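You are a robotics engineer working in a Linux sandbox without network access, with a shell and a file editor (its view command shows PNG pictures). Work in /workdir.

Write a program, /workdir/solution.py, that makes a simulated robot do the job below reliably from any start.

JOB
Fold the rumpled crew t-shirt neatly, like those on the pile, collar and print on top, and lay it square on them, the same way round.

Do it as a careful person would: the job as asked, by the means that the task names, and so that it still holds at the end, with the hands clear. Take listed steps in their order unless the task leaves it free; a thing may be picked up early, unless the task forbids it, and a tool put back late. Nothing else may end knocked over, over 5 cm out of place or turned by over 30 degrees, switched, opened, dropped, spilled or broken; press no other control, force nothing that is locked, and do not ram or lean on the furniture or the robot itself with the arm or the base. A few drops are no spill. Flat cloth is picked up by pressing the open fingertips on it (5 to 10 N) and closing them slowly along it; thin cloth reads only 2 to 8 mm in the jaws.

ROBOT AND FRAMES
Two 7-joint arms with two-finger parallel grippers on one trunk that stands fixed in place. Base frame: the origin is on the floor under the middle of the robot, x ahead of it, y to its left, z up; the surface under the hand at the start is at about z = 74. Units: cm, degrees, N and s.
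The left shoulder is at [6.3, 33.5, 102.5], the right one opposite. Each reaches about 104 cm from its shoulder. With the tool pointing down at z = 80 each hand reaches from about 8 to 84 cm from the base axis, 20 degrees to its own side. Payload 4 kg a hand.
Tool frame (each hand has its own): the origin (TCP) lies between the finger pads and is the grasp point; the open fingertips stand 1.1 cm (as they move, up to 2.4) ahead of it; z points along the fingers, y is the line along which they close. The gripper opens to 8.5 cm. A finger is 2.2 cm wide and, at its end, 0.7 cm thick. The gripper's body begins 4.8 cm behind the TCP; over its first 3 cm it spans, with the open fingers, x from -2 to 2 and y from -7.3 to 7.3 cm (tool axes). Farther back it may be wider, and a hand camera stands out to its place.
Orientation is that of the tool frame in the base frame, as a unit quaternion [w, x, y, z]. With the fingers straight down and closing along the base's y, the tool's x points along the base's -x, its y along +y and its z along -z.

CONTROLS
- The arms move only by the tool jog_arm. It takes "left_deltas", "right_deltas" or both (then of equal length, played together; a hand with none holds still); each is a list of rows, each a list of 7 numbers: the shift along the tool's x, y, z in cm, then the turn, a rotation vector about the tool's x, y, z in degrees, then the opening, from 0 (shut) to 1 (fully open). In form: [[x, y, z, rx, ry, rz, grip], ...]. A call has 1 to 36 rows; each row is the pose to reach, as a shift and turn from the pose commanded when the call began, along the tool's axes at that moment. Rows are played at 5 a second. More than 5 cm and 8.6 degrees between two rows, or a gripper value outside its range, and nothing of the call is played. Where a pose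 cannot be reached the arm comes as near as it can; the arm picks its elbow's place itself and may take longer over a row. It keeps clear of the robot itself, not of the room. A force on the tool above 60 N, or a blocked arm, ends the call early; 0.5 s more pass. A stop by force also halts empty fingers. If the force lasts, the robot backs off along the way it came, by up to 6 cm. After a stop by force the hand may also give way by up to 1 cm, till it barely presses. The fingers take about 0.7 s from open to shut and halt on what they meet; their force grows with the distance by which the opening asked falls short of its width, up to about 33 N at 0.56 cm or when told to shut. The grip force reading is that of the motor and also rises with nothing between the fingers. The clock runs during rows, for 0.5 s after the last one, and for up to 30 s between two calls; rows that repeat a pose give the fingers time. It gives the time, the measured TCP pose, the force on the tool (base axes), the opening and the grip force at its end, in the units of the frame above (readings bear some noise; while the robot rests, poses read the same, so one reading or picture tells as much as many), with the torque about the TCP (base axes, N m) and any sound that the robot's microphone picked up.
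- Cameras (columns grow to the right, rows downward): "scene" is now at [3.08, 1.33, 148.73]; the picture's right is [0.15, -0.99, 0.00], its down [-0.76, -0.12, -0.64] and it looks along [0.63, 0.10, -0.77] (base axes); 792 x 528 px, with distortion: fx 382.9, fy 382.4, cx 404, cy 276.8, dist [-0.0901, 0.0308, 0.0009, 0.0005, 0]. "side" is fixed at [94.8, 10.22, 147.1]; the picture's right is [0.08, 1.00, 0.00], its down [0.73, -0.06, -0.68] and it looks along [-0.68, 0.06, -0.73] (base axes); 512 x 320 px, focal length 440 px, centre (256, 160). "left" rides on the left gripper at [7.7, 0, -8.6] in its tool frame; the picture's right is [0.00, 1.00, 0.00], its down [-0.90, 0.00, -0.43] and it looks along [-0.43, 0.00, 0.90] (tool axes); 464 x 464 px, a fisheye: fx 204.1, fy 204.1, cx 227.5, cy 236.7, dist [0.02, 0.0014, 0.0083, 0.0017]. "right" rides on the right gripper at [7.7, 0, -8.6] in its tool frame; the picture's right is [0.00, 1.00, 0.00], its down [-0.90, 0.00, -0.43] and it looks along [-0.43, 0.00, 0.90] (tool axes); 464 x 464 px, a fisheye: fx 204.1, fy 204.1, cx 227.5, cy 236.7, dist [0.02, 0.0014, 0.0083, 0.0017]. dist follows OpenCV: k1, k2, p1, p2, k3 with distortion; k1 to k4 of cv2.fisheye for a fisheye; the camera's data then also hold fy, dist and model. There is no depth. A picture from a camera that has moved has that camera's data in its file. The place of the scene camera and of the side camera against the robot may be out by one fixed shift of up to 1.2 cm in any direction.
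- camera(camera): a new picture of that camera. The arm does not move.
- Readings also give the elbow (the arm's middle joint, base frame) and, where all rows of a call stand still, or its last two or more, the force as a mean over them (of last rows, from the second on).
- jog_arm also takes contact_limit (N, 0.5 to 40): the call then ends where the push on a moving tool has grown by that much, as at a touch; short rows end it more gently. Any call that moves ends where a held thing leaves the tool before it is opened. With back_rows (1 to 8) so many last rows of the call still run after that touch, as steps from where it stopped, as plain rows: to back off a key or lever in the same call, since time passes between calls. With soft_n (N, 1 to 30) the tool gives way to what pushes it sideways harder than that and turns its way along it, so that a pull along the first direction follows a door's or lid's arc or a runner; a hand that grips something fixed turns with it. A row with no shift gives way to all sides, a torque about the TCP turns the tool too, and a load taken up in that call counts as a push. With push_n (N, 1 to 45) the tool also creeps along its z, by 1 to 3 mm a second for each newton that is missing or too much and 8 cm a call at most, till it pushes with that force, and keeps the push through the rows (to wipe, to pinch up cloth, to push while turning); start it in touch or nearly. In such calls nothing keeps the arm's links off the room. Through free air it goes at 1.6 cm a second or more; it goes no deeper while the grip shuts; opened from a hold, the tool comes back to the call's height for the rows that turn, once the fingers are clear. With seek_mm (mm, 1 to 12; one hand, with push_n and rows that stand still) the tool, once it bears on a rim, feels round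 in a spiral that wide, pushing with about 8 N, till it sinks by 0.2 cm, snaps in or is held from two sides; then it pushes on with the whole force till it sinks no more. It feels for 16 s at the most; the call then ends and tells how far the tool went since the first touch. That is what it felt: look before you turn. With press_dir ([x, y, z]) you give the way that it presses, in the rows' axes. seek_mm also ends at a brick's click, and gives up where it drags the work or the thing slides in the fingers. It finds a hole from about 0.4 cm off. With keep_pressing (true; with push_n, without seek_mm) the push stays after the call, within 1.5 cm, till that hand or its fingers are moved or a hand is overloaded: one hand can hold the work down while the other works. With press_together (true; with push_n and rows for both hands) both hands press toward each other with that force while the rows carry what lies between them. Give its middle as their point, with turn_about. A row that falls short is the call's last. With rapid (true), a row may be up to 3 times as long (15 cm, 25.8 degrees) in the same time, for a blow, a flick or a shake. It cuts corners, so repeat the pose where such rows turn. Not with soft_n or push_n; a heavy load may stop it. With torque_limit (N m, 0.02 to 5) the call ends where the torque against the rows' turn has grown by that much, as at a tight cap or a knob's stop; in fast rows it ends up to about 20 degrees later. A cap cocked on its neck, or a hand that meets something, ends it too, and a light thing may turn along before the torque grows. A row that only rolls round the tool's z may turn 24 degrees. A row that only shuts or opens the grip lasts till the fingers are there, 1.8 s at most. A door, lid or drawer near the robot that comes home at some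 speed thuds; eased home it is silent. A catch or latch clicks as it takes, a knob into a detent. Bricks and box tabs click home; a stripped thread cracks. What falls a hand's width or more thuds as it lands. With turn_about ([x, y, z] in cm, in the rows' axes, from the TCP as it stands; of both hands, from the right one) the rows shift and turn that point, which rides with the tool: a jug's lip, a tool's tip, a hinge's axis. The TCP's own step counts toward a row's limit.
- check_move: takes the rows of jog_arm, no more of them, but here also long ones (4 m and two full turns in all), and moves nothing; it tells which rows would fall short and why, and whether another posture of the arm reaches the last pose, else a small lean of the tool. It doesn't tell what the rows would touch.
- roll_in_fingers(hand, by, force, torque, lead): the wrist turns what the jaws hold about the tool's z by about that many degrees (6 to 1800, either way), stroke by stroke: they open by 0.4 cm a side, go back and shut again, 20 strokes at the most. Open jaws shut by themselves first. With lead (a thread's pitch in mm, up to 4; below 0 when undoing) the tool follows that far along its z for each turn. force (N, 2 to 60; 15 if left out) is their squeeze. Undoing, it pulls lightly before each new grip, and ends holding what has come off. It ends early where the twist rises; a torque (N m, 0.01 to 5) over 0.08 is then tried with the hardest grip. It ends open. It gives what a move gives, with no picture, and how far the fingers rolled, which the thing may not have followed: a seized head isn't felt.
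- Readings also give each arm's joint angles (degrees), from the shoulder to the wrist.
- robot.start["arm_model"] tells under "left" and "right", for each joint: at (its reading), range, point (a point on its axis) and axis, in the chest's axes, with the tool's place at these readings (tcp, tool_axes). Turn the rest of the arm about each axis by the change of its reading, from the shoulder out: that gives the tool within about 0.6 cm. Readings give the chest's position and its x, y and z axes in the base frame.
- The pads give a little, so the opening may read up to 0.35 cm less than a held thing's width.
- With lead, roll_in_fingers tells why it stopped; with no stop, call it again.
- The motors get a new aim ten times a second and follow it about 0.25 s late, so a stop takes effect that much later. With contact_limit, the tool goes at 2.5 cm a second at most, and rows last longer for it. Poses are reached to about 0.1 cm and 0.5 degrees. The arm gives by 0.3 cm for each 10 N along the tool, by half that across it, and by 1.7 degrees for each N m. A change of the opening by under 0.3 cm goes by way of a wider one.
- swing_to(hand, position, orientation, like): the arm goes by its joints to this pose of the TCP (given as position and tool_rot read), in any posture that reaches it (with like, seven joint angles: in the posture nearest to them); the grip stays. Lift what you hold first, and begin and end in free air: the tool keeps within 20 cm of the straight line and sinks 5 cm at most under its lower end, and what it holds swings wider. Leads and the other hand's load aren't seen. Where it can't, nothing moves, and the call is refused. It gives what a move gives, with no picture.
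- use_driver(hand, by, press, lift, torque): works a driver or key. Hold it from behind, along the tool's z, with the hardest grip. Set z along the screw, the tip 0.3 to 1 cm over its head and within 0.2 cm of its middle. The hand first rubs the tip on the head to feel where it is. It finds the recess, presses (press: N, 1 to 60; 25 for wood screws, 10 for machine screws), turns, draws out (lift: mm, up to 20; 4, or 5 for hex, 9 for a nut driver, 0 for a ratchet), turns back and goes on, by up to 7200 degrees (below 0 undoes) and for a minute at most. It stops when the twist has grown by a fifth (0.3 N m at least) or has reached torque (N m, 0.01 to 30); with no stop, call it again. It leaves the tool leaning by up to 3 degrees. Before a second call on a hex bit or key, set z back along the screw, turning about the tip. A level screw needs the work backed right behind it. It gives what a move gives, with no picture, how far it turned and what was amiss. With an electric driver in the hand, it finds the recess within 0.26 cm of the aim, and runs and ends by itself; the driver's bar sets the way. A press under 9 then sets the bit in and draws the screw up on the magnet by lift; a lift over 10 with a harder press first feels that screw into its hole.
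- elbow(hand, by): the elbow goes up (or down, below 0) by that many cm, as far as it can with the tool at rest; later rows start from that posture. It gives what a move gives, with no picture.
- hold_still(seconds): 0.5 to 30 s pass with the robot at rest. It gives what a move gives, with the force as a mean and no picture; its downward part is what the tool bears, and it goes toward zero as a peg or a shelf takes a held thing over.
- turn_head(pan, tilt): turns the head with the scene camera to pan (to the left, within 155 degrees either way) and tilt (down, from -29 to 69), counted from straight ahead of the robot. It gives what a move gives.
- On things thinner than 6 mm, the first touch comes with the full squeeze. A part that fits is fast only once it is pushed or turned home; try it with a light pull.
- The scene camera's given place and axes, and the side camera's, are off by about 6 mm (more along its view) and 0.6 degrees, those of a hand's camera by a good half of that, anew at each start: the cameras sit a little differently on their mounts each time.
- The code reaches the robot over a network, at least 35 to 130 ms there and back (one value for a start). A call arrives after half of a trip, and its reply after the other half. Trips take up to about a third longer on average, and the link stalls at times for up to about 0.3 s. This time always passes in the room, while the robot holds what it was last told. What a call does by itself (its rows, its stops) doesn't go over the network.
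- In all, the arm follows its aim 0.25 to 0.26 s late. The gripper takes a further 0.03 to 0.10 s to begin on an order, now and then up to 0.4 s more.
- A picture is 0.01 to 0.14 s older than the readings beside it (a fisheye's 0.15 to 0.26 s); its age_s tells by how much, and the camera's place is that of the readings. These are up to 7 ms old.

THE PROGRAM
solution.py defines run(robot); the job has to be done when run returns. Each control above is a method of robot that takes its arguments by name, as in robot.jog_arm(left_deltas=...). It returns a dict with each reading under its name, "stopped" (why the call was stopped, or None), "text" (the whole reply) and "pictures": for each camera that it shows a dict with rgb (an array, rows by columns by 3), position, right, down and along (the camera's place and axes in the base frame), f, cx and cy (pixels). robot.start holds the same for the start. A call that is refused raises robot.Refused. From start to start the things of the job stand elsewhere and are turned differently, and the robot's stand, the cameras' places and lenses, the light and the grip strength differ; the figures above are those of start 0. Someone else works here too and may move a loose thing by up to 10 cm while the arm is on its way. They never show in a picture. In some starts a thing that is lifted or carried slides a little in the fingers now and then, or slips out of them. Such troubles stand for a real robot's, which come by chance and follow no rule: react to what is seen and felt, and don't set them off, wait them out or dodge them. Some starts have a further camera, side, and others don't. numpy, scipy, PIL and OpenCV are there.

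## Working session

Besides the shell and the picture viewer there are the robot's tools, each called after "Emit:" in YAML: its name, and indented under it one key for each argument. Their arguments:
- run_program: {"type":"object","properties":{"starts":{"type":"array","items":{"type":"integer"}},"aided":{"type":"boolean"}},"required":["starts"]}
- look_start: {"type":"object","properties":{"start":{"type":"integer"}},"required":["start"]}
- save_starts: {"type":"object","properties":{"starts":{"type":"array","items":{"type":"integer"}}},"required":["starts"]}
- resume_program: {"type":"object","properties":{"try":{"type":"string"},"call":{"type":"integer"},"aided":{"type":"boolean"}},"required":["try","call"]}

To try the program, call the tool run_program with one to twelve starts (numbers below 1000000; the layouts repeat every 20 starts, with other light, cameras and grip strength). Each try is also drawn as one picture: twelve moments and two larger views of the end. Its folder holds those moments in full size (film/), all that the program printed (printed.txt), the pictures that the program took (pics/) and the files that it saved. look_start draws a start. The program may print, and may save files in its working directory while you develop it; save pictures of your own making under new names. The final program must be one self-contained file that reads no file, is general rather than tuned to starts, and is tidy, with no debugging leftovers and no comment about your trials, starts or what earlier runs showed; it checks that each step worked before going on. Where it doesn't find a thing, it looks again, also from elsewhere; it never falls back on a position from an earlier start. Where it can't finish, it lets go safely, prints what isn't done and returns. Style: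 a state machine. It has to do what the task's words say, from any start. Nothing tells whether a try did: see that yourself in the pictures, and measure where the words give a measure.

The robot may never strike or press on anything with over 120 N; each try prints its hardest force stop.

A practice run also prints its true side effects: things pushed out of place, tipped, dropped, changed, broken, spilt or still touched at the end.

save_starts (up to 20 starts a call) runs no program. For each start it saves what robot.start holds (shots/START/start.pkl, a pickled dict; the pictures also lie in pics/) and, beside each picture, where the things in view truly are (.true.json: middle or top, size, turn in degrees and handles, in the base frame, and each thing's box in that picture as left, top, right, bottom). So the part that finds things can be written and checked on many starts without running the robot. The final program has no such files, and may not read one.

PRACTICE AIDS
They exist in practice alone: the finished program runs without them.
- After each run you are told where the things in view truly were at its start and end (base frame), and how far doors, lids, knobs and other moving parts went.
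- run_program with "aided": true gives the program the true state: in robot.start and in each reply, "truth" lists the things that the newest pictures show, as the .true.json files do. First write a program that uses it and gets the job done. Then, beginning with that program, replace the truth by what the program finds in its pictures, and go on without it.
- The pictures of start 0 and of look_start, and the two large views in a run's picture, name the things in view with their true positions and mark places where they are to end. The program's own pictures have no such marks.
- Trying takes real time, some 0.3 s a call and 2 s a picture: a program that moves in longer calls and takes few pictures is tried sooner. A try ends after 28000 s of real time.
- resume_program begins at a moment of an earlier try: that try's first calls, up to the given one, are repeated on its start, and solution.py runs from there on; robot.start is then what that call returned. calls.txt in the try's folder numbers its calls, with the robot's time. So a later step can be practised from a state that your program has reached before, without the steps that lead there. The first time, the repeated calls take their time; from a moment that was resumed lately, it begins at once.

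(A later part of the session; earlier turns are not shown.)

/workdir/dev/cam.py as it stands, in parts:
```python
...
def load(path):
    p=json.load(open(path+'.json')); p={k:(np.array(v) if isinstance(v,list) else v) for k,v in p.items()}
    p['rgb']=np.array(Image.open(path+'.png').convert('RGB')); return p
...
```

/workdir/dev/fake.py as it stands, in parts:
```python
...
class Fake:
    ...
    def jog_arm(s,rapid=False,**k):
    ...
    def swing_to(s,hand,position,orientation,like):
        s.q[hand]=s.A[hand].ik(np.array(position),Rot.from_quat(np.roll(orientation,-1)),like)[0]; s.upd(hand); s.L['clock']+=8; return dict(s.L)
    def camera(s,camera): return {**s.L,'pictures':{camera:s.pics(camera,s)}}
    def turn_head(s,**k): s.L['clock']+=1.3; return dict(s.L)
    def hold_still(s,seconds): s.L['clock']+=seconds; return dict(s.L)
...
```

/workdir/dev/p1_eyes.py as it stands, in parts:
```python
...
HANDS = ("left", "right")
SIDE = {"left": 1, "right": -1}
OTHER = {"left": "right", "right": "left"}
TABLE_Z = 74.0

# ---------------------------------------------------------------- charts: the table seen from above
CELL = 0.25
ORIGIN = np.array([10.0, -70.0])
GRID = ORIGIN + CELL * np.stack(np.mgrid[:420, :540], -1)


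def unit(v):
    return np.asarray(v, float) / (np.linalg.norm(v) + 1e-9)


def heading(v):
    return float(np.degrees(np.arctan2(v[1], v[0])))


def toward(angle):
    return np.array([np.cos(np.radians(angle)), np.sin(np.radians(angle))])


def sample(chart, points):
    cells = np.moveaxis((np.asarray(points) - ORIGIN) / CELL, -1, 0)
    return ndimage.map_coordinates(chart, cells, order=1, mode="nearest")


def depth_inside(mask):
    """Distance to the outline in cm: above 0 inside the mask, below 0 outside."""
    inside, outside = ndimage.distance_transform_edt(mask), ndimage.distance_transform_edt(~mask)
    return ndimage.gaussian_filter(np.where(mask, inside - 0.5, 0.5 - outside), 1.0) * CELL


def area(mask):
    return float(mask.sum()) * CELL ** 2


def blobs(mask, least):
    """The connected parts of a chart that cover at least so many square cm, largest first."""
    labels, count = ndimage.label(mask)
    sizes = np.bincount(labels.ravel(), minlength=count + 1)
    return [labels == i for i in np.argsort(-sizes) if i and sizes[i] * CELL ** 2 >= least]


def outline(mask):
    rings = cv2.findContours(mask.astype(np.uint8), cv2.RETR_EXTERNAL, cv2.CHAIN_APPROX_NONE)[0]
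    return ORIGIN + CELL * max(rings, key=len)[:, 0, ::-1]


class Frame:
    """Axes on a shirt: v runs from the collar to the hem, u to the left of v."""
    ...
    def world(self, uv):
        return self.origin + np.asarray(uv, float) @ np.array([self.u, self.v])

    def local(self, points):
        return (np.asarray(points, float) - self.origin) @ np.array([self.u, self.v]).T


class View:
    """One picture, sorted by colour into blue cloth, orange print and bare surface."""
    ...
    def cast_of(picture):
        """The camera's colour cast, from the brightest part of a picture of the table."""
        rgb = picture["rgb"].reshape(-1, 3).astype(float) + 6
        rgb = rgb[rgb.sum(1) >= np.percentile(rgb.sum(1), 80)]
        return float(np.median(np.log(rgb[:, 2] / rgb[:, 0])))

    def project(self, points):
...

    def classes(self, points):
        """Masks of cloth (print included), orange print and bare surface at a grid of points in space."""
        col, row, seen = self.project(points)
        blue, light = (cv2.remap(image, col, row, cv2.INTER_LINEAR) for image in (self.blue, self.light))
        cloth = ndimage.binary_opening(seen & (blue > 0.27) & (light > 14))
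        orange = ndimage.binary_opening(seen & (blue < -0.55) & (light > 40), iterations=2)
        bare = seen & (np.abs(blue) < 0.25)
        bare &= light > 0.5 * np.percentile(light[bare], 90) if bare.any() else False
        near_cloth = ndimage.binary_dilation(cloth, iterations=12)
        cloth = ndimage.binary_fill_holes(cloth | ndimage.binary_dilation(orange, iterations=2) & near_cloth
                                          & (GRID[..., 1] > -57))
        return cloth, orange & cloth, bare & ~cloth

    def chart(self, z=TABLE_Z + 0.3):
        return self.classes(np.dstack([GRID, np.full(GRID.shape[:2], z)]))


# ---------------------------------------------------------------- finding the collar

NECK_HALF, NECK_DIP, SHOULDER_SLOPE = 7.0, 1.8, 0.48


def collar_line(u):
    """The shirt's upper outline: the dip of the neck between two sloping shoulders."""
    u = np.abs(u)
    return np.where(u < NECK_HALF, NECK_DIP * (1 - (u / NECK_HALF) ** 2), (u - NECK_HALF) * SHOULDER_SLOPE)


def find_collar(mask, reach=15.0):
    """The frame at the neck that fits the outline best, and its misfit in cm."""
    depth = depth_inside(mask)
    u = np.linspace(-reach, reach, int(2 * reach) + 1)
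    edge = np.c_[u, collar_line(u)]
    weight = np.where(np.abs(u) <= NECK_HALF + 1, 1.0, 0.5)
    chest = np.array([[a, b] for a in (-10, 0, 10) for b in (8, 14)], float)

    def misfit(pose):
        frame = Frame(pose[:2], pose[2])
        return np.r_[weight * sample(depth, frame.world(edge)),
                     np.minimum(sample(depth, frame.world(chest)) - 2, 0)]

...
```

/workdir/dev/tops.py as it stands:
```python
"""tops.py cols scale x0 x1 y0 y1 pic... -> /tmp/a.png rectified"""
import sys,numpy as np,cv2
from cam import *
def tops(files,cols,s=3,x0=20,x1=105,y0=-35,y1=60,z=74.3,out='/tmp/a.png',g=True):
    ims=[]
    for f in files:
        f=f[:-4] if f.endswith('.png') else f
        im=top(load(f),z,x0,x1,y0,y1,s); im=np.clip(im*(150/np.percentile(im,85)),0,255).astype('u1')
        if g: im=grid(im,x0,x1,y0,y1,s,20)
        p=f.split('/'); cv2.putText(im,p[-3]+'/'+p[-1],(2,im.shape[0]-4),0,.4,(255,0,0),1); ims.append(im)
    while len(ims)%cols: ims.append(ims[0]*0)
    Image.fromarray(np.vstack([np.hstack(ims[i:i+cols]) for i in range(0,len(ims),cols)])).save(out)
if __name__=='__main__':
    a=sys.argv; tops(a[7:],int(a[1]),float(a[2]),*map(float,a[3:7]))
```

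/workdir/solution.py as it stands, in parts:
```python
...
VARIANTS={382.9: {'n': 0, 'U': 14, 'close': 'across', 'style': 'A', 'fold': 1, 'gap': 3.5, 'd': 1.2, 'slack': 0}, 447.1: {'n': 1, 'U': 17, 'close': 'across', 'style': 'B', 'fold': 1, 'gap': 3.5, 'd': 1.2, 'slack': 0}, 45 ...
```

View /tmp/a.png

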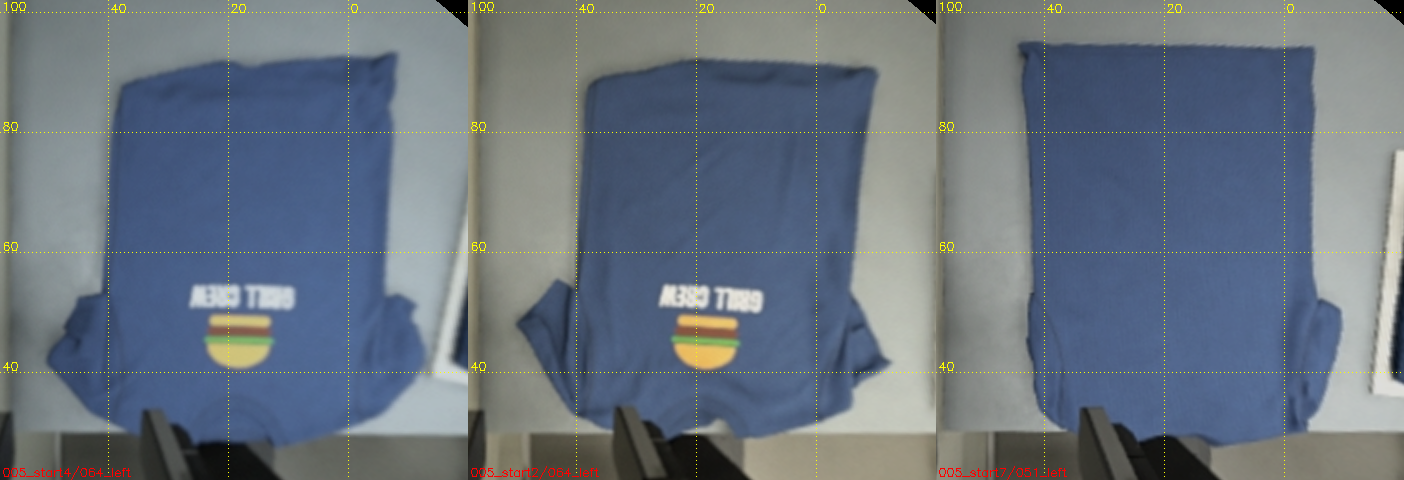

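```bash
cd /workdir/dev; cp p2_arms.py p2_old.py; cat > p2_arms.py <<'E'

# ---------------------------------------------------------------- moving the arms

SHOULDER = {hand: np.array([6.0, 33.2 * SIDE[hand], 102.5]) for hand in HANDS}
WRIST_TO_TCP, WRIST_REACH = 31.0, 68.5
FINGERS_DOWN = Rotation.from_quat([0, 1, 0, 0])
FULL_GAP, TIP_AHEAD, TIP_HALF_WIDTH = 8.5, 2.4, 1.1
ELBOW_LIMIT_Y = 45.0


def at(xy, z):
    return np.array([xy[0], xy[1], z], float)


def leaned(lean):
    """The turn that tips downward fingers toward the level vector lean, by its length in degrees."""
    return Rotation.from_rotvec([lean[1], -lean[0], 0], degrees=True)


def reach_lean(hand, position):
    """The least outward lean with which the arm comfortably reaches a place."""
    offset = np.asarray(position) - SHOULDER[hand]
    distance = np.linalg.norm(offset)
    corner = (distance ** 2 + WRIST_TO_TCP ** 2 - WRIST_REACH ** 2) / (2 * WRIST_TO_TCP * distance)
    lean = np.degrees(np.arctan2(np.hypot(*offset[:2]), -offset[2]) - np.arccos(np.clip(corner, -1, 0.96)))
    return max(0.0, lean, 1.35 * (position[2] - 112)) * unit(offset[:2])


class Pose:
    """A hand's place, its yaw (at 180 the camera is on the far side), finger gap and lean.

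    What is left out stays as it is; a lean left out follows from the reach.
    """

    def __init__(self, position=None, yaw=None, gap=None, lean=None):
        self.position, self.yaw, self.gap, self.lean = position, yaw, gap, lean

    def after(self, old, hand):
        position = old.position if self.position is None else np.asarray(self.position, float)
        lean = old.lean if self.position is None else reach_lean(hand, position)
        return Pose(position, old.yaw if self.yaw is None else self.yaw, old.gap if self.gap is None else self.gap,
                    lean if self.lean is None else np.asarray(self.lean, float))

    def rotation(self):
        return leaned(self.lean) * Rotation.from_euler("z", self.yaw, degrees=True) * FINGERS_DOWN

    def raised(self, by):
        """The same pose, drawn back along the fingers."""
        return Pose(self.position - by * self.rotation().apply([0, 0, 1]), self.yaw, self.gap, self.lean)

    def blend(self, goal, share, hand):
        position = self.position + share * (goal.position - self.position)
        extra = [pose.lean - reach_lean(hand, pose.position) for pose in (self, goal)]
        return Pose(position, self.yaw + share * (goal.yaw - self.yaw), goal.gap,
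                    reach_lean(hand, position) + (1 - share) * extra[0] + share * extra[1])


def touch_pose(hand, point, yaw, gap, level=TABLE_Z):
    """A pose with both fingertips on a surface, as near to this yaw as the reach allows, or None."""
    for change in sorted(range(-90, 91, 10), key=abs):
        square = toward(yaw + change)
        square *= np.sign(square @ (point - SHOULDER[hand][:2]))
        for angle in range(0, 39, 2):
            sin, cos = np.sin(np.radians(angle)), np.cos(np.radians(angle))
            pose = Pose(at(point - 1.2 * sin * square, level + TIP_AHEAD * cos + TIP_HALF_WIDTH * sin),
                        yaw + change, gap, angle * square)
            if np.linalg.norm(pose.raised(WRIST_TO_TCP).position - SHOULDER[hand]) <= WRIST_REACH + angle / 15:
                return pose
    return None


def nearest_yaw(closing, usual):
    """Of the two yaws that close the fingers along this heading, the one nearer to the usual one."""
    return (closing - usual) % 180 + usual - 90


class Arms:
    """Straight moves of one or both hands, and pinching cloth."""

    def __init__(self, robot):
        self.robot, self.reading = robot, robot.start
        self.gap = dict.fromkeys(HANDS, FULL_GAP)

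    def take(self, reading):
        self.reading = reading
        return reading

    def position(self, hand):
        return np.array(self.reading[hand + "_position"], float)

    def rotation(self, hand):
        return Rotation.from_quat(np.roll(self.reading[hand + "_tool_rot"], -1))

    def force(self, hand):
        return np.array(self.reading[hand + "_ft_force"], float)

    def pose(self, hand):
        fingers = self.rotation(hand).apply([0, 0, 1])
        lean = np.degrees(np.arccos(np.clip(-fingers[2], -1, 1))) * unit(fingers[:2])
        yaw = heading((leaned(lean).inv() * self.rotation(hand)).apply([-1, 0, 0])) % 360
        return Pose(self.position(hand), yaw, self.gap[hand], lean)

    def holds(self, hand):
        return self.gap[hand] == 0 and self.reading[hand + "_finger_gap"] > 0.08

    def swing(self, hand, pose, posture):
        pose = pose.after(self.pose(hand), hand)
        self.take(self.robot.swing_to(hand=hand, position=pose.position.tolist(), like=posture,
                                      orientation=np.roll(pose.rotation().as_quat(), 1).tolist()))

    def move(self, *legs, step=4.5, **options):
        """Play legs like {"left": Pose(...)} one after another; tells whether they ran to the end."""
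        hands = [hand for hand in HANDS if any(hand in leg for leg in legs)]
        now, path = {hand: self.pose(hand) for hand in hands}, []
        for leg in legs:
            goal = {hand: leg.get(hand, Pose()).after(now[hand], hand) for hand in hands}
            path += self.steps(now, goal, step)
            now = goal
        for first in range(0, len(path), 36):
            batch = path[first:first + 36]
            rows = {hand + "_deltas": [self.row(hand, poses[hand]) for poses in batch] for hand in hands}
            if self.take(self.robot.jog_arm(**rows, **options))["stopped"]:
                return False
            self.gap.update({hand: batch[-1][hand].gap for hand in hands})
        return True

    @staticmethod
    def steps(start, goal, step):
        """Poses from start to goal, spaced so that no row shifts or turns too far."""
        marks, effort = np.linspace(0, 1, 31), np.full(30, 1e-6)
        for hand in start:
            poses = [start[hand].blend(goal[hand], share, hand) for share in marks]
            shifts = np.linalg.norm(np.diff([pose.position for pose in poses], axis=0), axis=1)
            turns = Rotation.concatenate([pose.rotation() for pose in poses])
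            effort = np.maximum.reduce([effort, shifts / step, np.degrees((turns[:-1].inv() * turns[1:]).magnitude()) / 7.5])
        total = np.r_[0, np.cumsum(effort)]
        shares = np.interp(np.linspace(0, total[-1], int(np.ceil(total[-1])) + 1)[1:], total, marks)
        return [{hand: start[hand].blend(goal[hand], share, hand) for hand in start} for share in shares]

    def row(self, hand, pose):
        back = self.rotation(hand).inv()
        return [*back.apply(pose.position - self.position(hand)).tolist(),
                *(back * pose.rotation()).as_rotvec(degrees=True).tolist(), float(pose.gap) / FULL_GAP]

    def tuck_elbow(self):
        """Keep the left elbow up and away from the wall."""
        if self.reading["left_elbow"][1] > ELBOW_LIMIT_Y:
            self.take(self.robot.elbow(hand="left", by=15))

    def pinch(self, poses, clear=1.0):
        """Press the open fingertips on the cloth and close them along it; tells whether all hold."""
        def press(shares):
            self.take(self.robot.jog_arm(push_n=7, **{
                hand + "_deltas": [[0, 0, 0, 0, 0, 0, share * pose.gap / FULL_GAP] for share in shares]
                for hand, pose in poses.items()}))

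        if not self.move({hand: pose.raised(clear) for hand, pose in poses.items()}):
            return False
        for _ in range(4):
            press([1, 1, 1])
            if all(self.force(hand)[2] > 4 for hand in poses):
                break
        press([1, 0])
        self.gap.update(dict.fromkeys(poses, 0.0))
        return all(self.holds(hand) for hand in poses)
E
cat > devhooks.py <<'E'

# ---- development hooks
import time,sys,traceback
from PIL import Image
LOG=open('log.txt','w')
def log(*a): print(*[np.round(x,2).tolist() if isinstance(x,(np.ndarray,float)) else x for x in a],file=LOG,flush=True)
class Logged:
    def __init__(s,robot):
        s._r=robot; s.start=robot.start; s.Refused=robot.Refused; s.t0=time.time(); s.T=None; s.n=0
    def __getattr__(s,name):
        def call(**kw):
            L=getattr(s._r,name)(**kw); s.n+=1
            f=sys._getframe(1); names=[]
            while f and len(names)<6: names.append(f.f_code.co_name); f=f.f_back
            tag='<'.join(n for n in names if n not in('move','run','work','<module>','<genexpr>','<dictcomp>','_run_code','look','_run_module_code','run_path'))[:40]
            if name=='camera': log(f"#{s.n} cam {kw['camera']} {tag}")
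            elif name!='check_move':
                log(f"#{s.n} {name[:5]} t={L['clock']:.1f} real={time.time()-s.t0:.0f} {tag}",*[f"| {h[0]} {np.round(L[h+'_position'],1).tolist()} F{L[h+'_ft_force']} gap {L[h+'_finger_gap']} q{[int(v) for v in L[h+'_joint angles']]}" for h in HANDS], f"ey={L['left_elbow'][1]:.0f}",('STOP '+L['stopped']) if L['stopped'] else '', 'SHORT '+L['text'][:200].replace('\n',' ') if any(w in L.get('text','') for w in('short','reach','clear of')) else '')
            for t in L.get('truth') or []:
                if 'neck' in t:
                    if name!='camera' and t!=s.T: log('      own',t['own_corners'],'neck',t['neck'],'open',t['lies_open'],'top',t['top_z'])
                    s.T=t
            return L
        return call
E
python3 - <<'E'
exec(open('/workdir/dev/p1_eyes.py').read()); exec(open('/workdir/dev/p2_arms.py').read())
print(FINGERS_DOWN.apply([1,0,0]), Pose(np.zeros(3),180,0,np.zeros(2)).rotation().apply([1,0,0]))
for h,p,y in (('right',(66,24),230),('right',(66,24),150),('right',(83,-18),156),('left',(77,43),204),('right',(85,0),180),('right',(92,0),180)):
    q=touch_pose(h,np.array(p,float),y,4); print(h,p,y,q and (q.position.round(1),q.yaw,q.lean.round()))
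E
```

```text
[-1.  0.  0.] [ 1.0000000e+00 -1.2246468e-16  0.0000000e+00]
right (66, 24) 230 (array([65.7, 23.6, 76.6]), 230, array([15., 18.]))
right (66, 24) 150 (array([65.3, 24. , 76.6]), 180, array([36., -0.]))
right (83, -18) 156 (array([ 82.6, -17.8,  76.6]), 156, array([20., -9.]))
left (77, 43) 204 (array([76.9, 42.9, 76.5]), 204, array([5., 2.]))
right (85, 0) 180 (array([84.4,  0. , 76.6]), 180, array([32., -0.]))
right (92, 0) 180 None
```

```bash
cd /workdir/dev; cp p1_eyes.py p1_old.py; python3 - <<'E'
s=open('p1_eyes.py').read()
i=s.index('    def classes(self, points):')
s=s[:i]+'''    def classes(self, points):
        """Masks of cloth (print included), orange print and bare surface at a grid of points in space."""
        col, row, seen = self.project(points)
        blue, light = (cv2.remap(image, col, row, cv2.INTER_LINEAR) for image in (self.blue, self.light))
        cloth = ndimage.binary_opening(seen & (blue > 0.27) & (light > 14))
        orange = ndimage.binary_opening(seen & (blue < -0.55) & (light > 40), iterations=2)
        orange &= ndimage.binary_dilation(cloth, iterations=20)
        bare = seen & (np.abs(blue) < 0.25)
        if bare.any():
            bare &= light > 0.4 * np.percentile(light[bare], 90)
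        cloth = ndimage.binary_fill_holes(cloth | ndimage.binary_dilation(orange, iterations=2))
        return cloth, orange, bare & ~cloth

    def chart(self, z):
        return self.classes(np.dstack([GRID, np.full(GRID.shape[:2], z)]))


class Shape:
    """The shirt as one view shows it on the table; the pile and what it hides count as unseen."""

    def __init__(self, view, pile, z=TABLE_Z + 0.3):
        cloth, orange, bare = view.chart(z)
        eye = np.asarray(view.cam["position"])
        for level in (z, PILE_Z):
            uv = np.abs(pile.local(eye[:2] + (GRID - eye[:2]) * (eye[2] - level) / (eye[2] - z)))
            clear = (uv[..., 0] > PILE_SIZE[0] / 2 + 1.8) | (uv[..., 1] > PILE_SIZE[1] / 2 + 2.2)
            cloth, bare = cloth & clear, bare & clear
        self.parts = blobs(cloth & WORK_AREA, 20)
        self.mask = self.parts[0] if self.parts else np.zeros_like(cloth)
        self.print_area = area(orange & self.mask)
        gap, nearest = ndimage.distance_transform_edt(~(self.mask | bare), return_indices=True)
        self.depth = depth_inside(self.mask[tuple(nearest)])
        self.unseen = ndimage.gaussian_filter((gap * CELL > 0.8).astype(float), 2)

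    def edge_near(self, point):
        """The point of the outline that is nearest to a point."""
        ring = outline(self.mask)
        return ring[np.argmin(np.linalg.norm(ring - point, axis=1))]

    def tip_near(self, point, direction, radius):
        """The end of the cloth in a direction within a circle, or None."""
        cloth = GRID[np.any([self.mask, *self.parts], axis=0) & (np.linalg.norm(GRID - point, axis=-1) < radius)]
        if len(cloth) < 30:
            return None
        ahead = cloth @ direction
        tip = cloth[ahead > ahead.max() - 1.5].mean(0)
        return tip + direction * (ahead.max() - tip @ direction)


# ---------------------------------------------------------------- finding the collar

NECK_HALF, NECK_DIP, SHOULDER_SLOPE = 7.0, 1.8, 0.48


def collar_line(u):
    """The shirt's upper outline: the dip of the neck between two sloping shoulders."""
    u = np.abs(u)
    return np.where(u < NECK_HALF, NECK_DIP * (1 - (u / NECK_HALF) ** 2), (u - NECK_HALF) * SHOULDER_SLOPE)


def find_collar(shape, reach=15.0):
    """The frame at the neck that fits the outline best, and its misfit in cm."""
    u = np.linspace(-reach, reach, int(2 * reach) + 1)
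    edge = np.c_[u, collar_line(u)]
    weight = np.where(np.abs(u) <= NECK_HALF + 1, 1.0, 0.5)
    chest = np.array([[a, b] for a in (-9, 0, 9) for b in (8, 14)], float)

    def misfit(pose):
        frame = Frame(pose[:2], pose[2])
        points = frame.world(edge)
        unseen = sample(shape.unseen, points)
        return np.r_[weight * (1 - unseen) * sample(shape.depth, points), 0.5 * weight * unseen,
                     np.minimum(sample(shape.depth, frame.world(chest)) - 2, 0)]

    ring = outline(shape.mask)[::3]
    guesses = []
    for a, b, point in zip(np.roll(ring, 9, 0), np.roll(ring, -9, 0), ring):
        angle = heading(b - a) + 90
        guesses.append(np.r_[point - NECK_DIP * toward(angle), angle])
    guesses.sort(key=lambda pose: np.sum(misfit(pose) ** 2))
    best = min((optimize.least_squares(misfit, pose, x_scale=[1, 1, 5], diff_step=1e-3, max_nfev=20)
                for pose in guesses[:12]), key=lambda fit: fit.cost)
    return Frame(best.x[:2], (best.x[2] + 180) % 360 - 180), float(np.sqrt(2 * best.cost / np.sum(weight ** 2)))
'''
s=s.replace('TABLE_Z = 74.0\n','TABLE_Z, PILE_Z = 74.0, 78.7\nPILE_SIZE = (27.0, 34.5)\n')
s=s.replace("np.mgrid[:420, :540], -1)\n","np.mgrid[:420, :540], -1)\nWORK_AREA = np.all((GRID > [22, -57]) & (GRID < [108, 57]), axis=-1)\n")
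open('p1_eyes.py','w').write(s)
E
cat > t6.py <<'E'
from cam import *
import time,re
exec(open('p1_eyes.py').read())
for n,fs in ((0,['036_scene']),(3,['036_scene']),(5,['036_scene','038_left','039_right']),(7,['036_scene','038_left','039_right']),(8,['037_scene','039_left','040_right']),(11,['037_scene','039_left','040_right']),(10,['034_scene']),(4,['050_scene','052_left','053_right']),(1,['049_scene','051_left','052_right'])):
    d=f'../runs/005_start{n}/'; a=[float(x) for x in re.search(r'pile (.*)',open(d+'printed.txt').read())[1].split()]; pile=Frame(a[:2],a[4])
    for f in fs:
        t=time.time(); s=Shape(View(load(d+'pics/'+f),View.cast_of(load(d+'pics/000_'+f[4:]))),pile); F,e=find_collar(s)
        print(n,f,F.origin.round(1),round(F.angle,1),round(e,2),s.print_area,round(time.time()-t,2))
E
python3 t6.py
```

```text
0 036_scene [52.8 10.4] -0.5 0.66 0.0 0.38
3 036_scene [ 61.8 -15.4] 44.6 0.33 0.0 0.34
5 036_scene [ 63.9 -11.6] 40.1 0.12 0.0 0.33
5 038_left [ 63.7 -12.8] 40.7 0.15 0.0 0.28
5 039_right [ 63.9 -12. ] 40.3 0.19 0.0 0.26
7 036_scene [ 64.8 -10. ] 41.1 0.23 0.0 0.32
7 038_left [ 65.3 -12.3] 39.2 0.28 0.0 0.31
7 039_right [56.1  4.3] 18.3 0.52 0.0 0.28
8 037_scene [ 62.5 -12.3] 36.9 0.13 0.0 0.33
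8 039_left [ 63.4 -12.7] 37.0 0.23 0.0 0.28
8 040_right [ 63.4 -12. ] 35.2 0.35 0.0 0.29
11 037_scene [ 62.7 -13.8] 42.6 0.26 0.0 0.33
11 039_left [ 63. -15.] 41.4 0.22 0.0 0.27
11 040_right [94.3 -7.3] 179.9 0.7 0.0 0.28
10 034_scene [ 78.  -25.2] 104.6 0.63 24.0 0.36
4 050_scene [58.7 33. ] -41.4 0.27 50.0625 0.45
4 052_left [92.5 29.2] 170.1 0.43 0.0 0.41
4 053_right [49.3  8. ] -2.8 0.64 38.0625 0.28
1 049_scene [57.5 33.6] -44.0 0.14 53.9375 0.37
1 051_left [69.5 13. ] 97.3 0.57 31.875 0.24
1 052_right [57.9 32.7] -43.8 0.15 54.4375 0.46
```

```bash
cd /workdir/dev; cat > e4.py <<'E'

PARK={'left':Pose((48,40,124),180),'right':Pose((50,-37,120),180)}
POST={'left':[-12,8,-3,68,0,100,0],'right':[-25,15,-20,70,5,95,0]}
INWARD={'left':270,'right':90}
def abreast(x,y,z,span,yaws=(None,None),inward=None):
    return {h:Pose((x,y+SIDE[h]*span/2,z),yaw,None,None if inward is None else (0,-SIDE[h]*inward)) for h,yaw in zip(HANDS,yaws)}
def tips_at(h,p,yaw):
    q=Pose(np.array(p,float),yaw,None,reach_lean(h,p)).raised(TIP_AHEAD); return q
class Exp:
    def __init__(s,robot,V):
        s.robot=robot; s.a=Arms(robot); s.V=V
        s.cast={c:View.cast_of(p) for c,p in robot.start['pictures'].items()}
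    def look(s,c='scene'):
        return View(s.robot.camera(camera=c)['pictures'][c],s.cast[c])
    def snap(s,*cams):
        for c in cams:
            if c in s.cast: s.look(c)
    def shape(s,c='scene',z=TABLE_Z+.3): return Shape(s.look(c),s.pile,z)
    def find_pile(s):
        cloth,orange,_=s.look('right').chart(PILE_Z)
        m=max(blobs(cloth,600),key=lambda b:(b&orange).sum())
        (cx,cy),(w,h),ang=cv2.minAreaRect(outline(m).astype('f4'))
        if h>w: w,h,ang=h,w,ang+90
        s.pile=Frame((cx,cy),(ang-90)%180+90); log('pile',cx,cy,w,h,s.pile.angle)
    def hover(s,poses,by=15):
        s.a.move({h:p.raised(by) for h,p in poses.items()}); s.a.tuck_elbow()
    def shift(s,h,far,xy,radius=15):
        near=s.shape(h); P=outline(near.mask)
        P=P[(np.linalg.norm(P-xy,axis=1)<radius)&(sample(near.unseen,P)<.1)&(sample(far.unseen,P)<.3)]
        if len(P)<20: log('no edge'); return np.zeros(2)
        fit=optimize.least_squares(lambda d:np.r_[sample(far.depth,P-d)-.12,d*.5],np.zeros(2)+.01,loss='soft_l1',f_scale=.4)
        log('shift',fit.x,'rms',np.sqrt(np.mean(fit.fun[:-2]**2)),len(P)); return fit.x
    def pinch_tip(s,h,p,d,inset,gap=4.):
        yaw=nearest_yaw(heading(d),180+heading(p-SHOULDER[h][:2]))
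        s.hover({h:touch_pose(h,p,yaw,gap)})
        q=s.shape(h,TABLE_Z+1).tip_near(p,d,5); log('tip',p,q)
        return s.a.pinch({h:touch_pose(h,q-inset*d,yaw,gap)})
    def pinch_pair(s,far,T,gap):
        s.hover({h:touch_pose(h,p,yaw,gap) for h,(p,yaw) in T.items()})
        poses={h:touch_pose(h,p+s.shift(h,far,p),yaw,gap) for h,(p,yaw) in T.items()}
        ok=s.a.pinch(poses); log('pair',ok,[(p.position.round(1).tolist(),round(p.yaw)) for p in poses.values()]); return ok
    def release(s,hands,gap=4):
        a=s.a; a.move(*[{h:Pose(gap=gap) for h in hands}]*2,{h:Pose(a.pose(h).raised(12).position,lean=a.pose(h).lean) for h in hands})
    def park(s):
        s.a.move(PARK); s.a.tuck_elbow()
    def stage1(s):
        a=s.a
        m=s.shape().mask&s.shape('left').mask&s.shape('right').mask
        m=blobs(m,30)[0]; c=GRID[m].mean(0); ring=outline(m)
        thin=ndimage.uniform_filter(m.astype(float),33)
        score=np.linalg.norm(ring-c,axis=1)-20*sample(thin,ring); p=ring[np.argmax(score)]; d=unit(p-c); log('heap',c,p)
        h,o='right','left'
        if not s.pinch_tip(h,p,d,1.5): return log('first pinch missed')
        for k in range(4):
            top=np.array([54,14 if h=='right' else 8,150.])
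            a.move({h:Pose(at(a.position(h),95))},{h:Pose(top,180+20*SIDE[o]),o:Pose(PARK[o].position,180,4)},{h:Pose(at([56,-18 if h=='right' else 40],119),180)})
            sh=s.shape(); d=np.array([0,SIDE[o]*1.]); P=GRID[np.any(sh.parts,axis=0)&(GRID[...,0]<76)]; p=P[np.argmax(P@d)]
            d=unit(unit(p-P[np.linalg.norm(P-p,axis=1)<6].mean(0))+d)
            if not s.pinch_tip(o,p,d,1.2): return log('second pinch missed')
            span=np.linalg.norm(a.position(h)-a.position(o))
            def line(span): return abreast(54,min(14,45-span/2),126,span,(180,180))
            a.move({o:Pose(at(a.position(o),90))},line(span))
            def pull(): return (a.force('right')[1]-a.force('left')[1])/2
            while pull()<2.2 and span<78 and a.holds('left') and a.holds('right'):
                span+=np.clip(66-span,3.5,6); a.move(line(span))
            log('span',span,pull())
            if span>=73.5: break
            s.release([h],6); a.move({h:PARK[h]}); h,o=o,h
        span-=max(0,pull()-1.2)*.8; y=50-span/2
        a.tuck_elbow()
        a.move(abreast(52,y-3,116,span),abreast(84,y,82,span),abreast(90,y,77.5,span))
        s.release(HANDS,5); s.park(); return True
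    def work(s):
        a=s.a; V=s.V
        for h in HANDS: a.swing(h,PARK[h],POST[h])
        a.take(s.robot.turn_head(pan=3,tilt=46))
        s.find_pile()
        if not s.stage1(): return
        sh=s.shape(); F,e=find_collar(sh); log('collar',F.origin,F.angle,e,'orange',sh.print_area,'area',area(sh.mask))
        if e>.4: return
        U=V['U']; T={}
        for h in HANDS:
            n=F.angle-SIDE[h]*26
            T[h]=(F.world([SIDE[h]*U,collar_line(U)])+1.2*toward(n),INWARD[h]+n)
        if not s.pinch_pair(sh,T,3.5): return
        span=np.linalg.norm(a.position('left')-a.position('right'))-1.; y=16; yaws=(270,90)
        a.move({h:Pose(at(a.position(h),100)) for h in HANDS},abreast(68,y,141,span,yaws))
        s.snap('scene')
        a.move(abreast(86,y,139,span),abreast(90,y,128,span),abreast(46,y,86,span,(255,105)),abreast(41,y,82,span),abreast(41,y,77.3,span))
        s.snap('scene','side')
        W=14.; w=span/2-W
        a.move(*[abreast(41,y,76.8+z,2*(W+k*w),inward=i) for k,z,i in((.6,.5*w,6),(0,.72*w,14),(-.6,.55*w,22),(-1.,1.5,28))],step=2.5)
        s.snap('scene','side')
        s.release(HANDS,3.5); s.park()
        sh=s.shape(); s.snap('left')
        if V['hem']:
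            P=GRID[sh.mask&(np.abs(GRID[...,0]-79)<.5)]; yl,yr=P[:,1].max()-1.2,P[:,1].min()+1.2; log('hem',yl,yr)
            if s.pinch_pair(sh,{'left':(np.array([79,yl]),180),'right':(np.array([79,yr]),180)},3.5):
                half=(a.position('left')[1]-a.position('right')[1])/2; yc=a.position('left')[1]-half; w=half-W; L={h:a.pose(h).lean for h in HANDS}
                a.move(*[{h:Pose((79,yc+SIDE[h]*(W+k*w),76.8+z),None,None,L[h]+[0,-SIDE[h]*i]) for h in HANDS} for k,z,i in((.6,.5*w,5),(0,.72*w,10),(-.6,.55*w,16),(-1.,1.8,22))],step=2.5)
            s.release(HANDS,3); s.park(); sh=s.shape(); s.snap('left')
        F,e=find_collar(sh,12); log('collar2',F.origin,F.angle,e)
        if e>.45 or np.linalg.norm(F.origin-[33,y])>5: F=Frame((33,y),0); log('nominal frame')
        u,v,phi,gap=V['pin']
        T={h:(F.world([SIDE[h]*u,v]),INWARD[h]+F.angle-SIDE[h]*phi) for h in HANDS}
        if not s.pinch_pair(sh,T,gap): log('pins missed')
        span=np.linalg.norm(a.position('left')-a.position('right'))+V.get('taut',0)
        yaws=[INWARD[h]-SIDE[h]*max(phi,15) for h in HANDS]
        def over(v,z): return {h:tips_at(h,at(s.pile.world([-SIDE[h]*span/2,v]),PILE_Z+z),yaw+s.pile.angle-180) for h,yaw in zip(HANDS,yaws)}
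        a.move(abreast(44,y,98,span,yaws),abreast(64,y-4,146,span)); s.snap('scene','side')
        a.move(over(-12,68),step=3.5); a.take(s.robot.hold_still(seconds=1.)); s.snap('scene','side')
        a.move(over(-12,61),over(19,31),step=3); s.snap('side')
        a.move(over(17,26),over(-9,6),over(-12.5,3),step=3); s.snap('scene','side')
        s.release(HANDS,3.5); s.park()
        s.snap('scene','side','right')
def run(robot):
    V=VARIANTS.get(robot.start['pictures']['scene']['f']); log(V)
    try: Exp(Logged(robot),V).work()
    except Exception: log(traceback.format_exc()); print('crash')
E
cat > mk4.py <<'E'
import pickle
V={}
A,B,C,D=(12.5,6.,90,4.5),(11,4.8,0,6),(12,5.,45,5),(10,7.5,90,3.5)
spec=[(0,22,A,0),(1,22,B,0),(2,22,C,0),(3,22,D,0),(4,22,A,1),(5,22,B,1),(6,22,C,1),(7,20,A,0),(8,24,A,0),(9,24,B,0),(10,20,C,0),(11,22,D,1)]
for n,U,pin,hem in spec:
    f=pickle.load(open(f'../shots/{n}/start.pkl','rb'))['pictures']['scene']['f']; assert f not in V
    V[f]=dict(n=n,U=U,pin=pin,hem=hem)
open('../solution.py','w').write(''.join(open(x).read() for x in('p1_eyes.py','p2_arms.py','devhooks.py','e4.py'))+f'\nVARIANTS={V}\n')
E
python3 mk4.py
cat > t7.py <<'E'
from cam import *
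exec(open('p1_eyes.py').read())
import re
for n in range(12):
    d=f'../runs/005_start{n}/'; a=[float(x) for x in re.search(r'pile (.*)',open(d+'printed.txt').read())[1].split()]; pile=Frame(a[:2],a[4])
    m=np.all([Shape(View(load(d+'pics/'+f),View.cast_of(load(d+'pics/000_'+f[4:]))),pile).mask for f in('007_scene','008_left','009_right')],0)
    m=blobs(m,30)[0]; c=GRID[m].mean(0); ring=outline(m); thin=ndimage.uniform_filter(m.astype(float),33)
    score=np.linalg.norm(ring-c,axis=1)-20*sample(thin,ring); p=ring[np.argmax(score)]; far=np.linalg.norm(ring-p,axis=1)>6
    print(n,p,score.max().round(1),ring[far][np.argmax(score[far])],score[far].max().round(1))
E
python3 t7.py; R=../runs/005_start; python3 tops.py 3 12 40 80 -8 32 ${R}6/pics/007_scene ${R}6/pics/008_left ${R}6/pics/009_right ${R}3/pics/007_scene ${R}3/pics/008_left ${R}3/pics/009_right
```

```text
0 [51.5   0.75] 8.1 [69.25 15.25] 5.4
1 [48.75 10.5 ] 9.8 [65.75 25.  ] 7.3
2 [49.75  9.5 ] 8.9 [66. 24.] 7.0
3 [51.25  0.5 ] 7.7 [68.75 14.5 ] 5.6
4 [49.5  9.5] 9.2 [66. 24.] 6.9
5 [52.  1.] 7.3 [49.25 21.  ] 5.5
6 [49.   11.25] 10.0 [49.25 17.25] 6.4
7 [51.25  2.25] 7.7 [68.    8.75] 4.1
8 [52.5   1.25] 7.5 [49.25 21.75] 5.8
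9 [66.75 23.5 ] 7.0 [49.25 13.25] 6.8
10 [49.25 10.75] 9.3 [49.5  17.75] 7.3
11 [51.75  1.5 ] 7.3 [48.75 22.  ] 5.1
```

View /tmp/a.png

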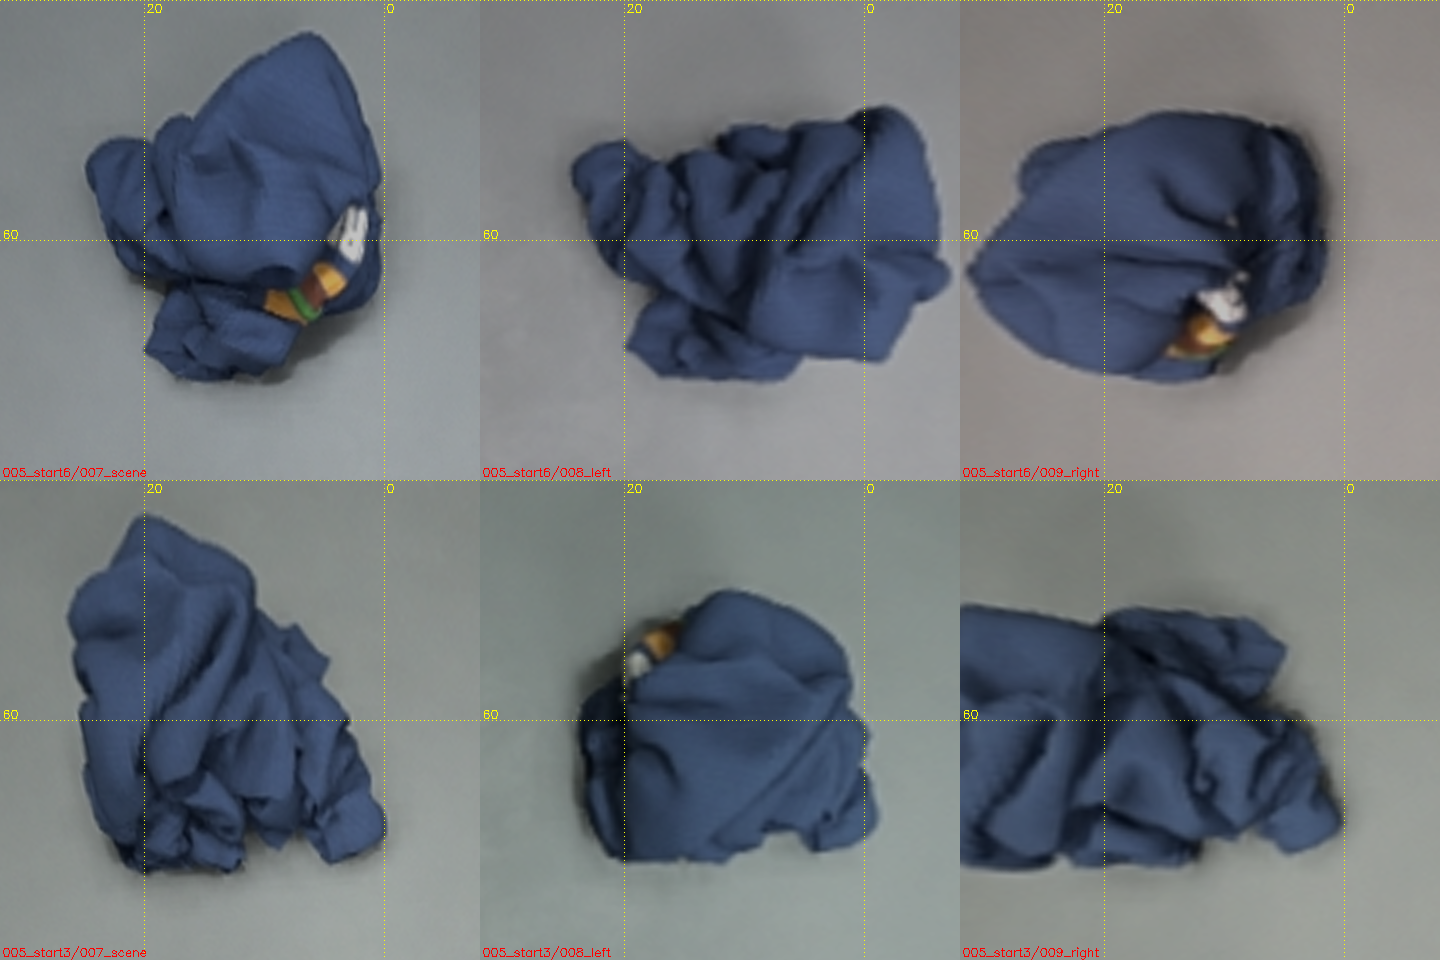

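```bash
cd /workdir/dev; cat > t7.py <<'E'
from cam import *
exec(open('p1_eyes.py').read())
import re
for n in range(12):
    d=f'../runs/005_start{n}/'; a=[float(x) for x in re.search(r'pile (.*)',open(d+'printed.txt').read())[1].split()]; pile=Frame(a[:2],a[4])
    V=[View(load(d+'pics/'+f),View.cast_of(load(d+'pics/000_'+f[4:]))) for f in('007_scene','008_left','009_right')]
    low,high=(np.all([Shape(v,pile,z).mask for v in V],0) for z in(74.3,81))
    c=GRID[high].mean(0); P=GRID[low]; r=np.linalg.norm(P-c,axis=1); p=P[np.argmax(r)]; far=np.linalg.norm(P-p,axis=1)>7
    print(n,c.round(1),area(high),p,r.max().round(1),P[far][np.argmax(r[far])],r[far].max().round(1))
E
python3 t7.py
```

```text
0 [57.6 15. ] 274.0 [51.5   0.75] 15.5 [68.25  8.  ] 12.8
1 [58.3 11.5] 243.625 [65.75 25.  ] 15.4 [67.75  3.75] 12.2
2 [59.  10.2] 253.3125 [65.5  24.25] 15.5 [49.5 18. ] 12.3
3 [57.2 14.2] 272.8125 [51.25  0.5 ] 14.9 [67.75  7.5 ] 12.5
4 [58.8 10.2] 256.375 [66. 24.] 15.5 [51.  19.5] 12.1
5 [57.5 14.3] 276.875 [52.  1.] 14.4 [68.25  7.5 ] 12.7
6 [59.  10.7] 266.25 [66.25 24.  ] 15.2 [51.  19.5] 11.9
7 [57.3 15.5] 282.0 [51.75  2.  ] 14.6 [68.    8.75] 12.6
8 [57.8 14.8] 263.25 [52.5   1.25] 14.5 [68.  8.] 12.2
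9 [59.  10.6] 265.0 [66.75 23.5 ] 15.1 [51.5  19.25] 11.5
10 [59.2 10. ] 255.375 [65.5 23.5] 15.0 [49.5  17.75] 12.4
11 [57.4 15.5] 279.125 [51.75  1.5 ] 15.1 [68.5   8.75] 13.0
```

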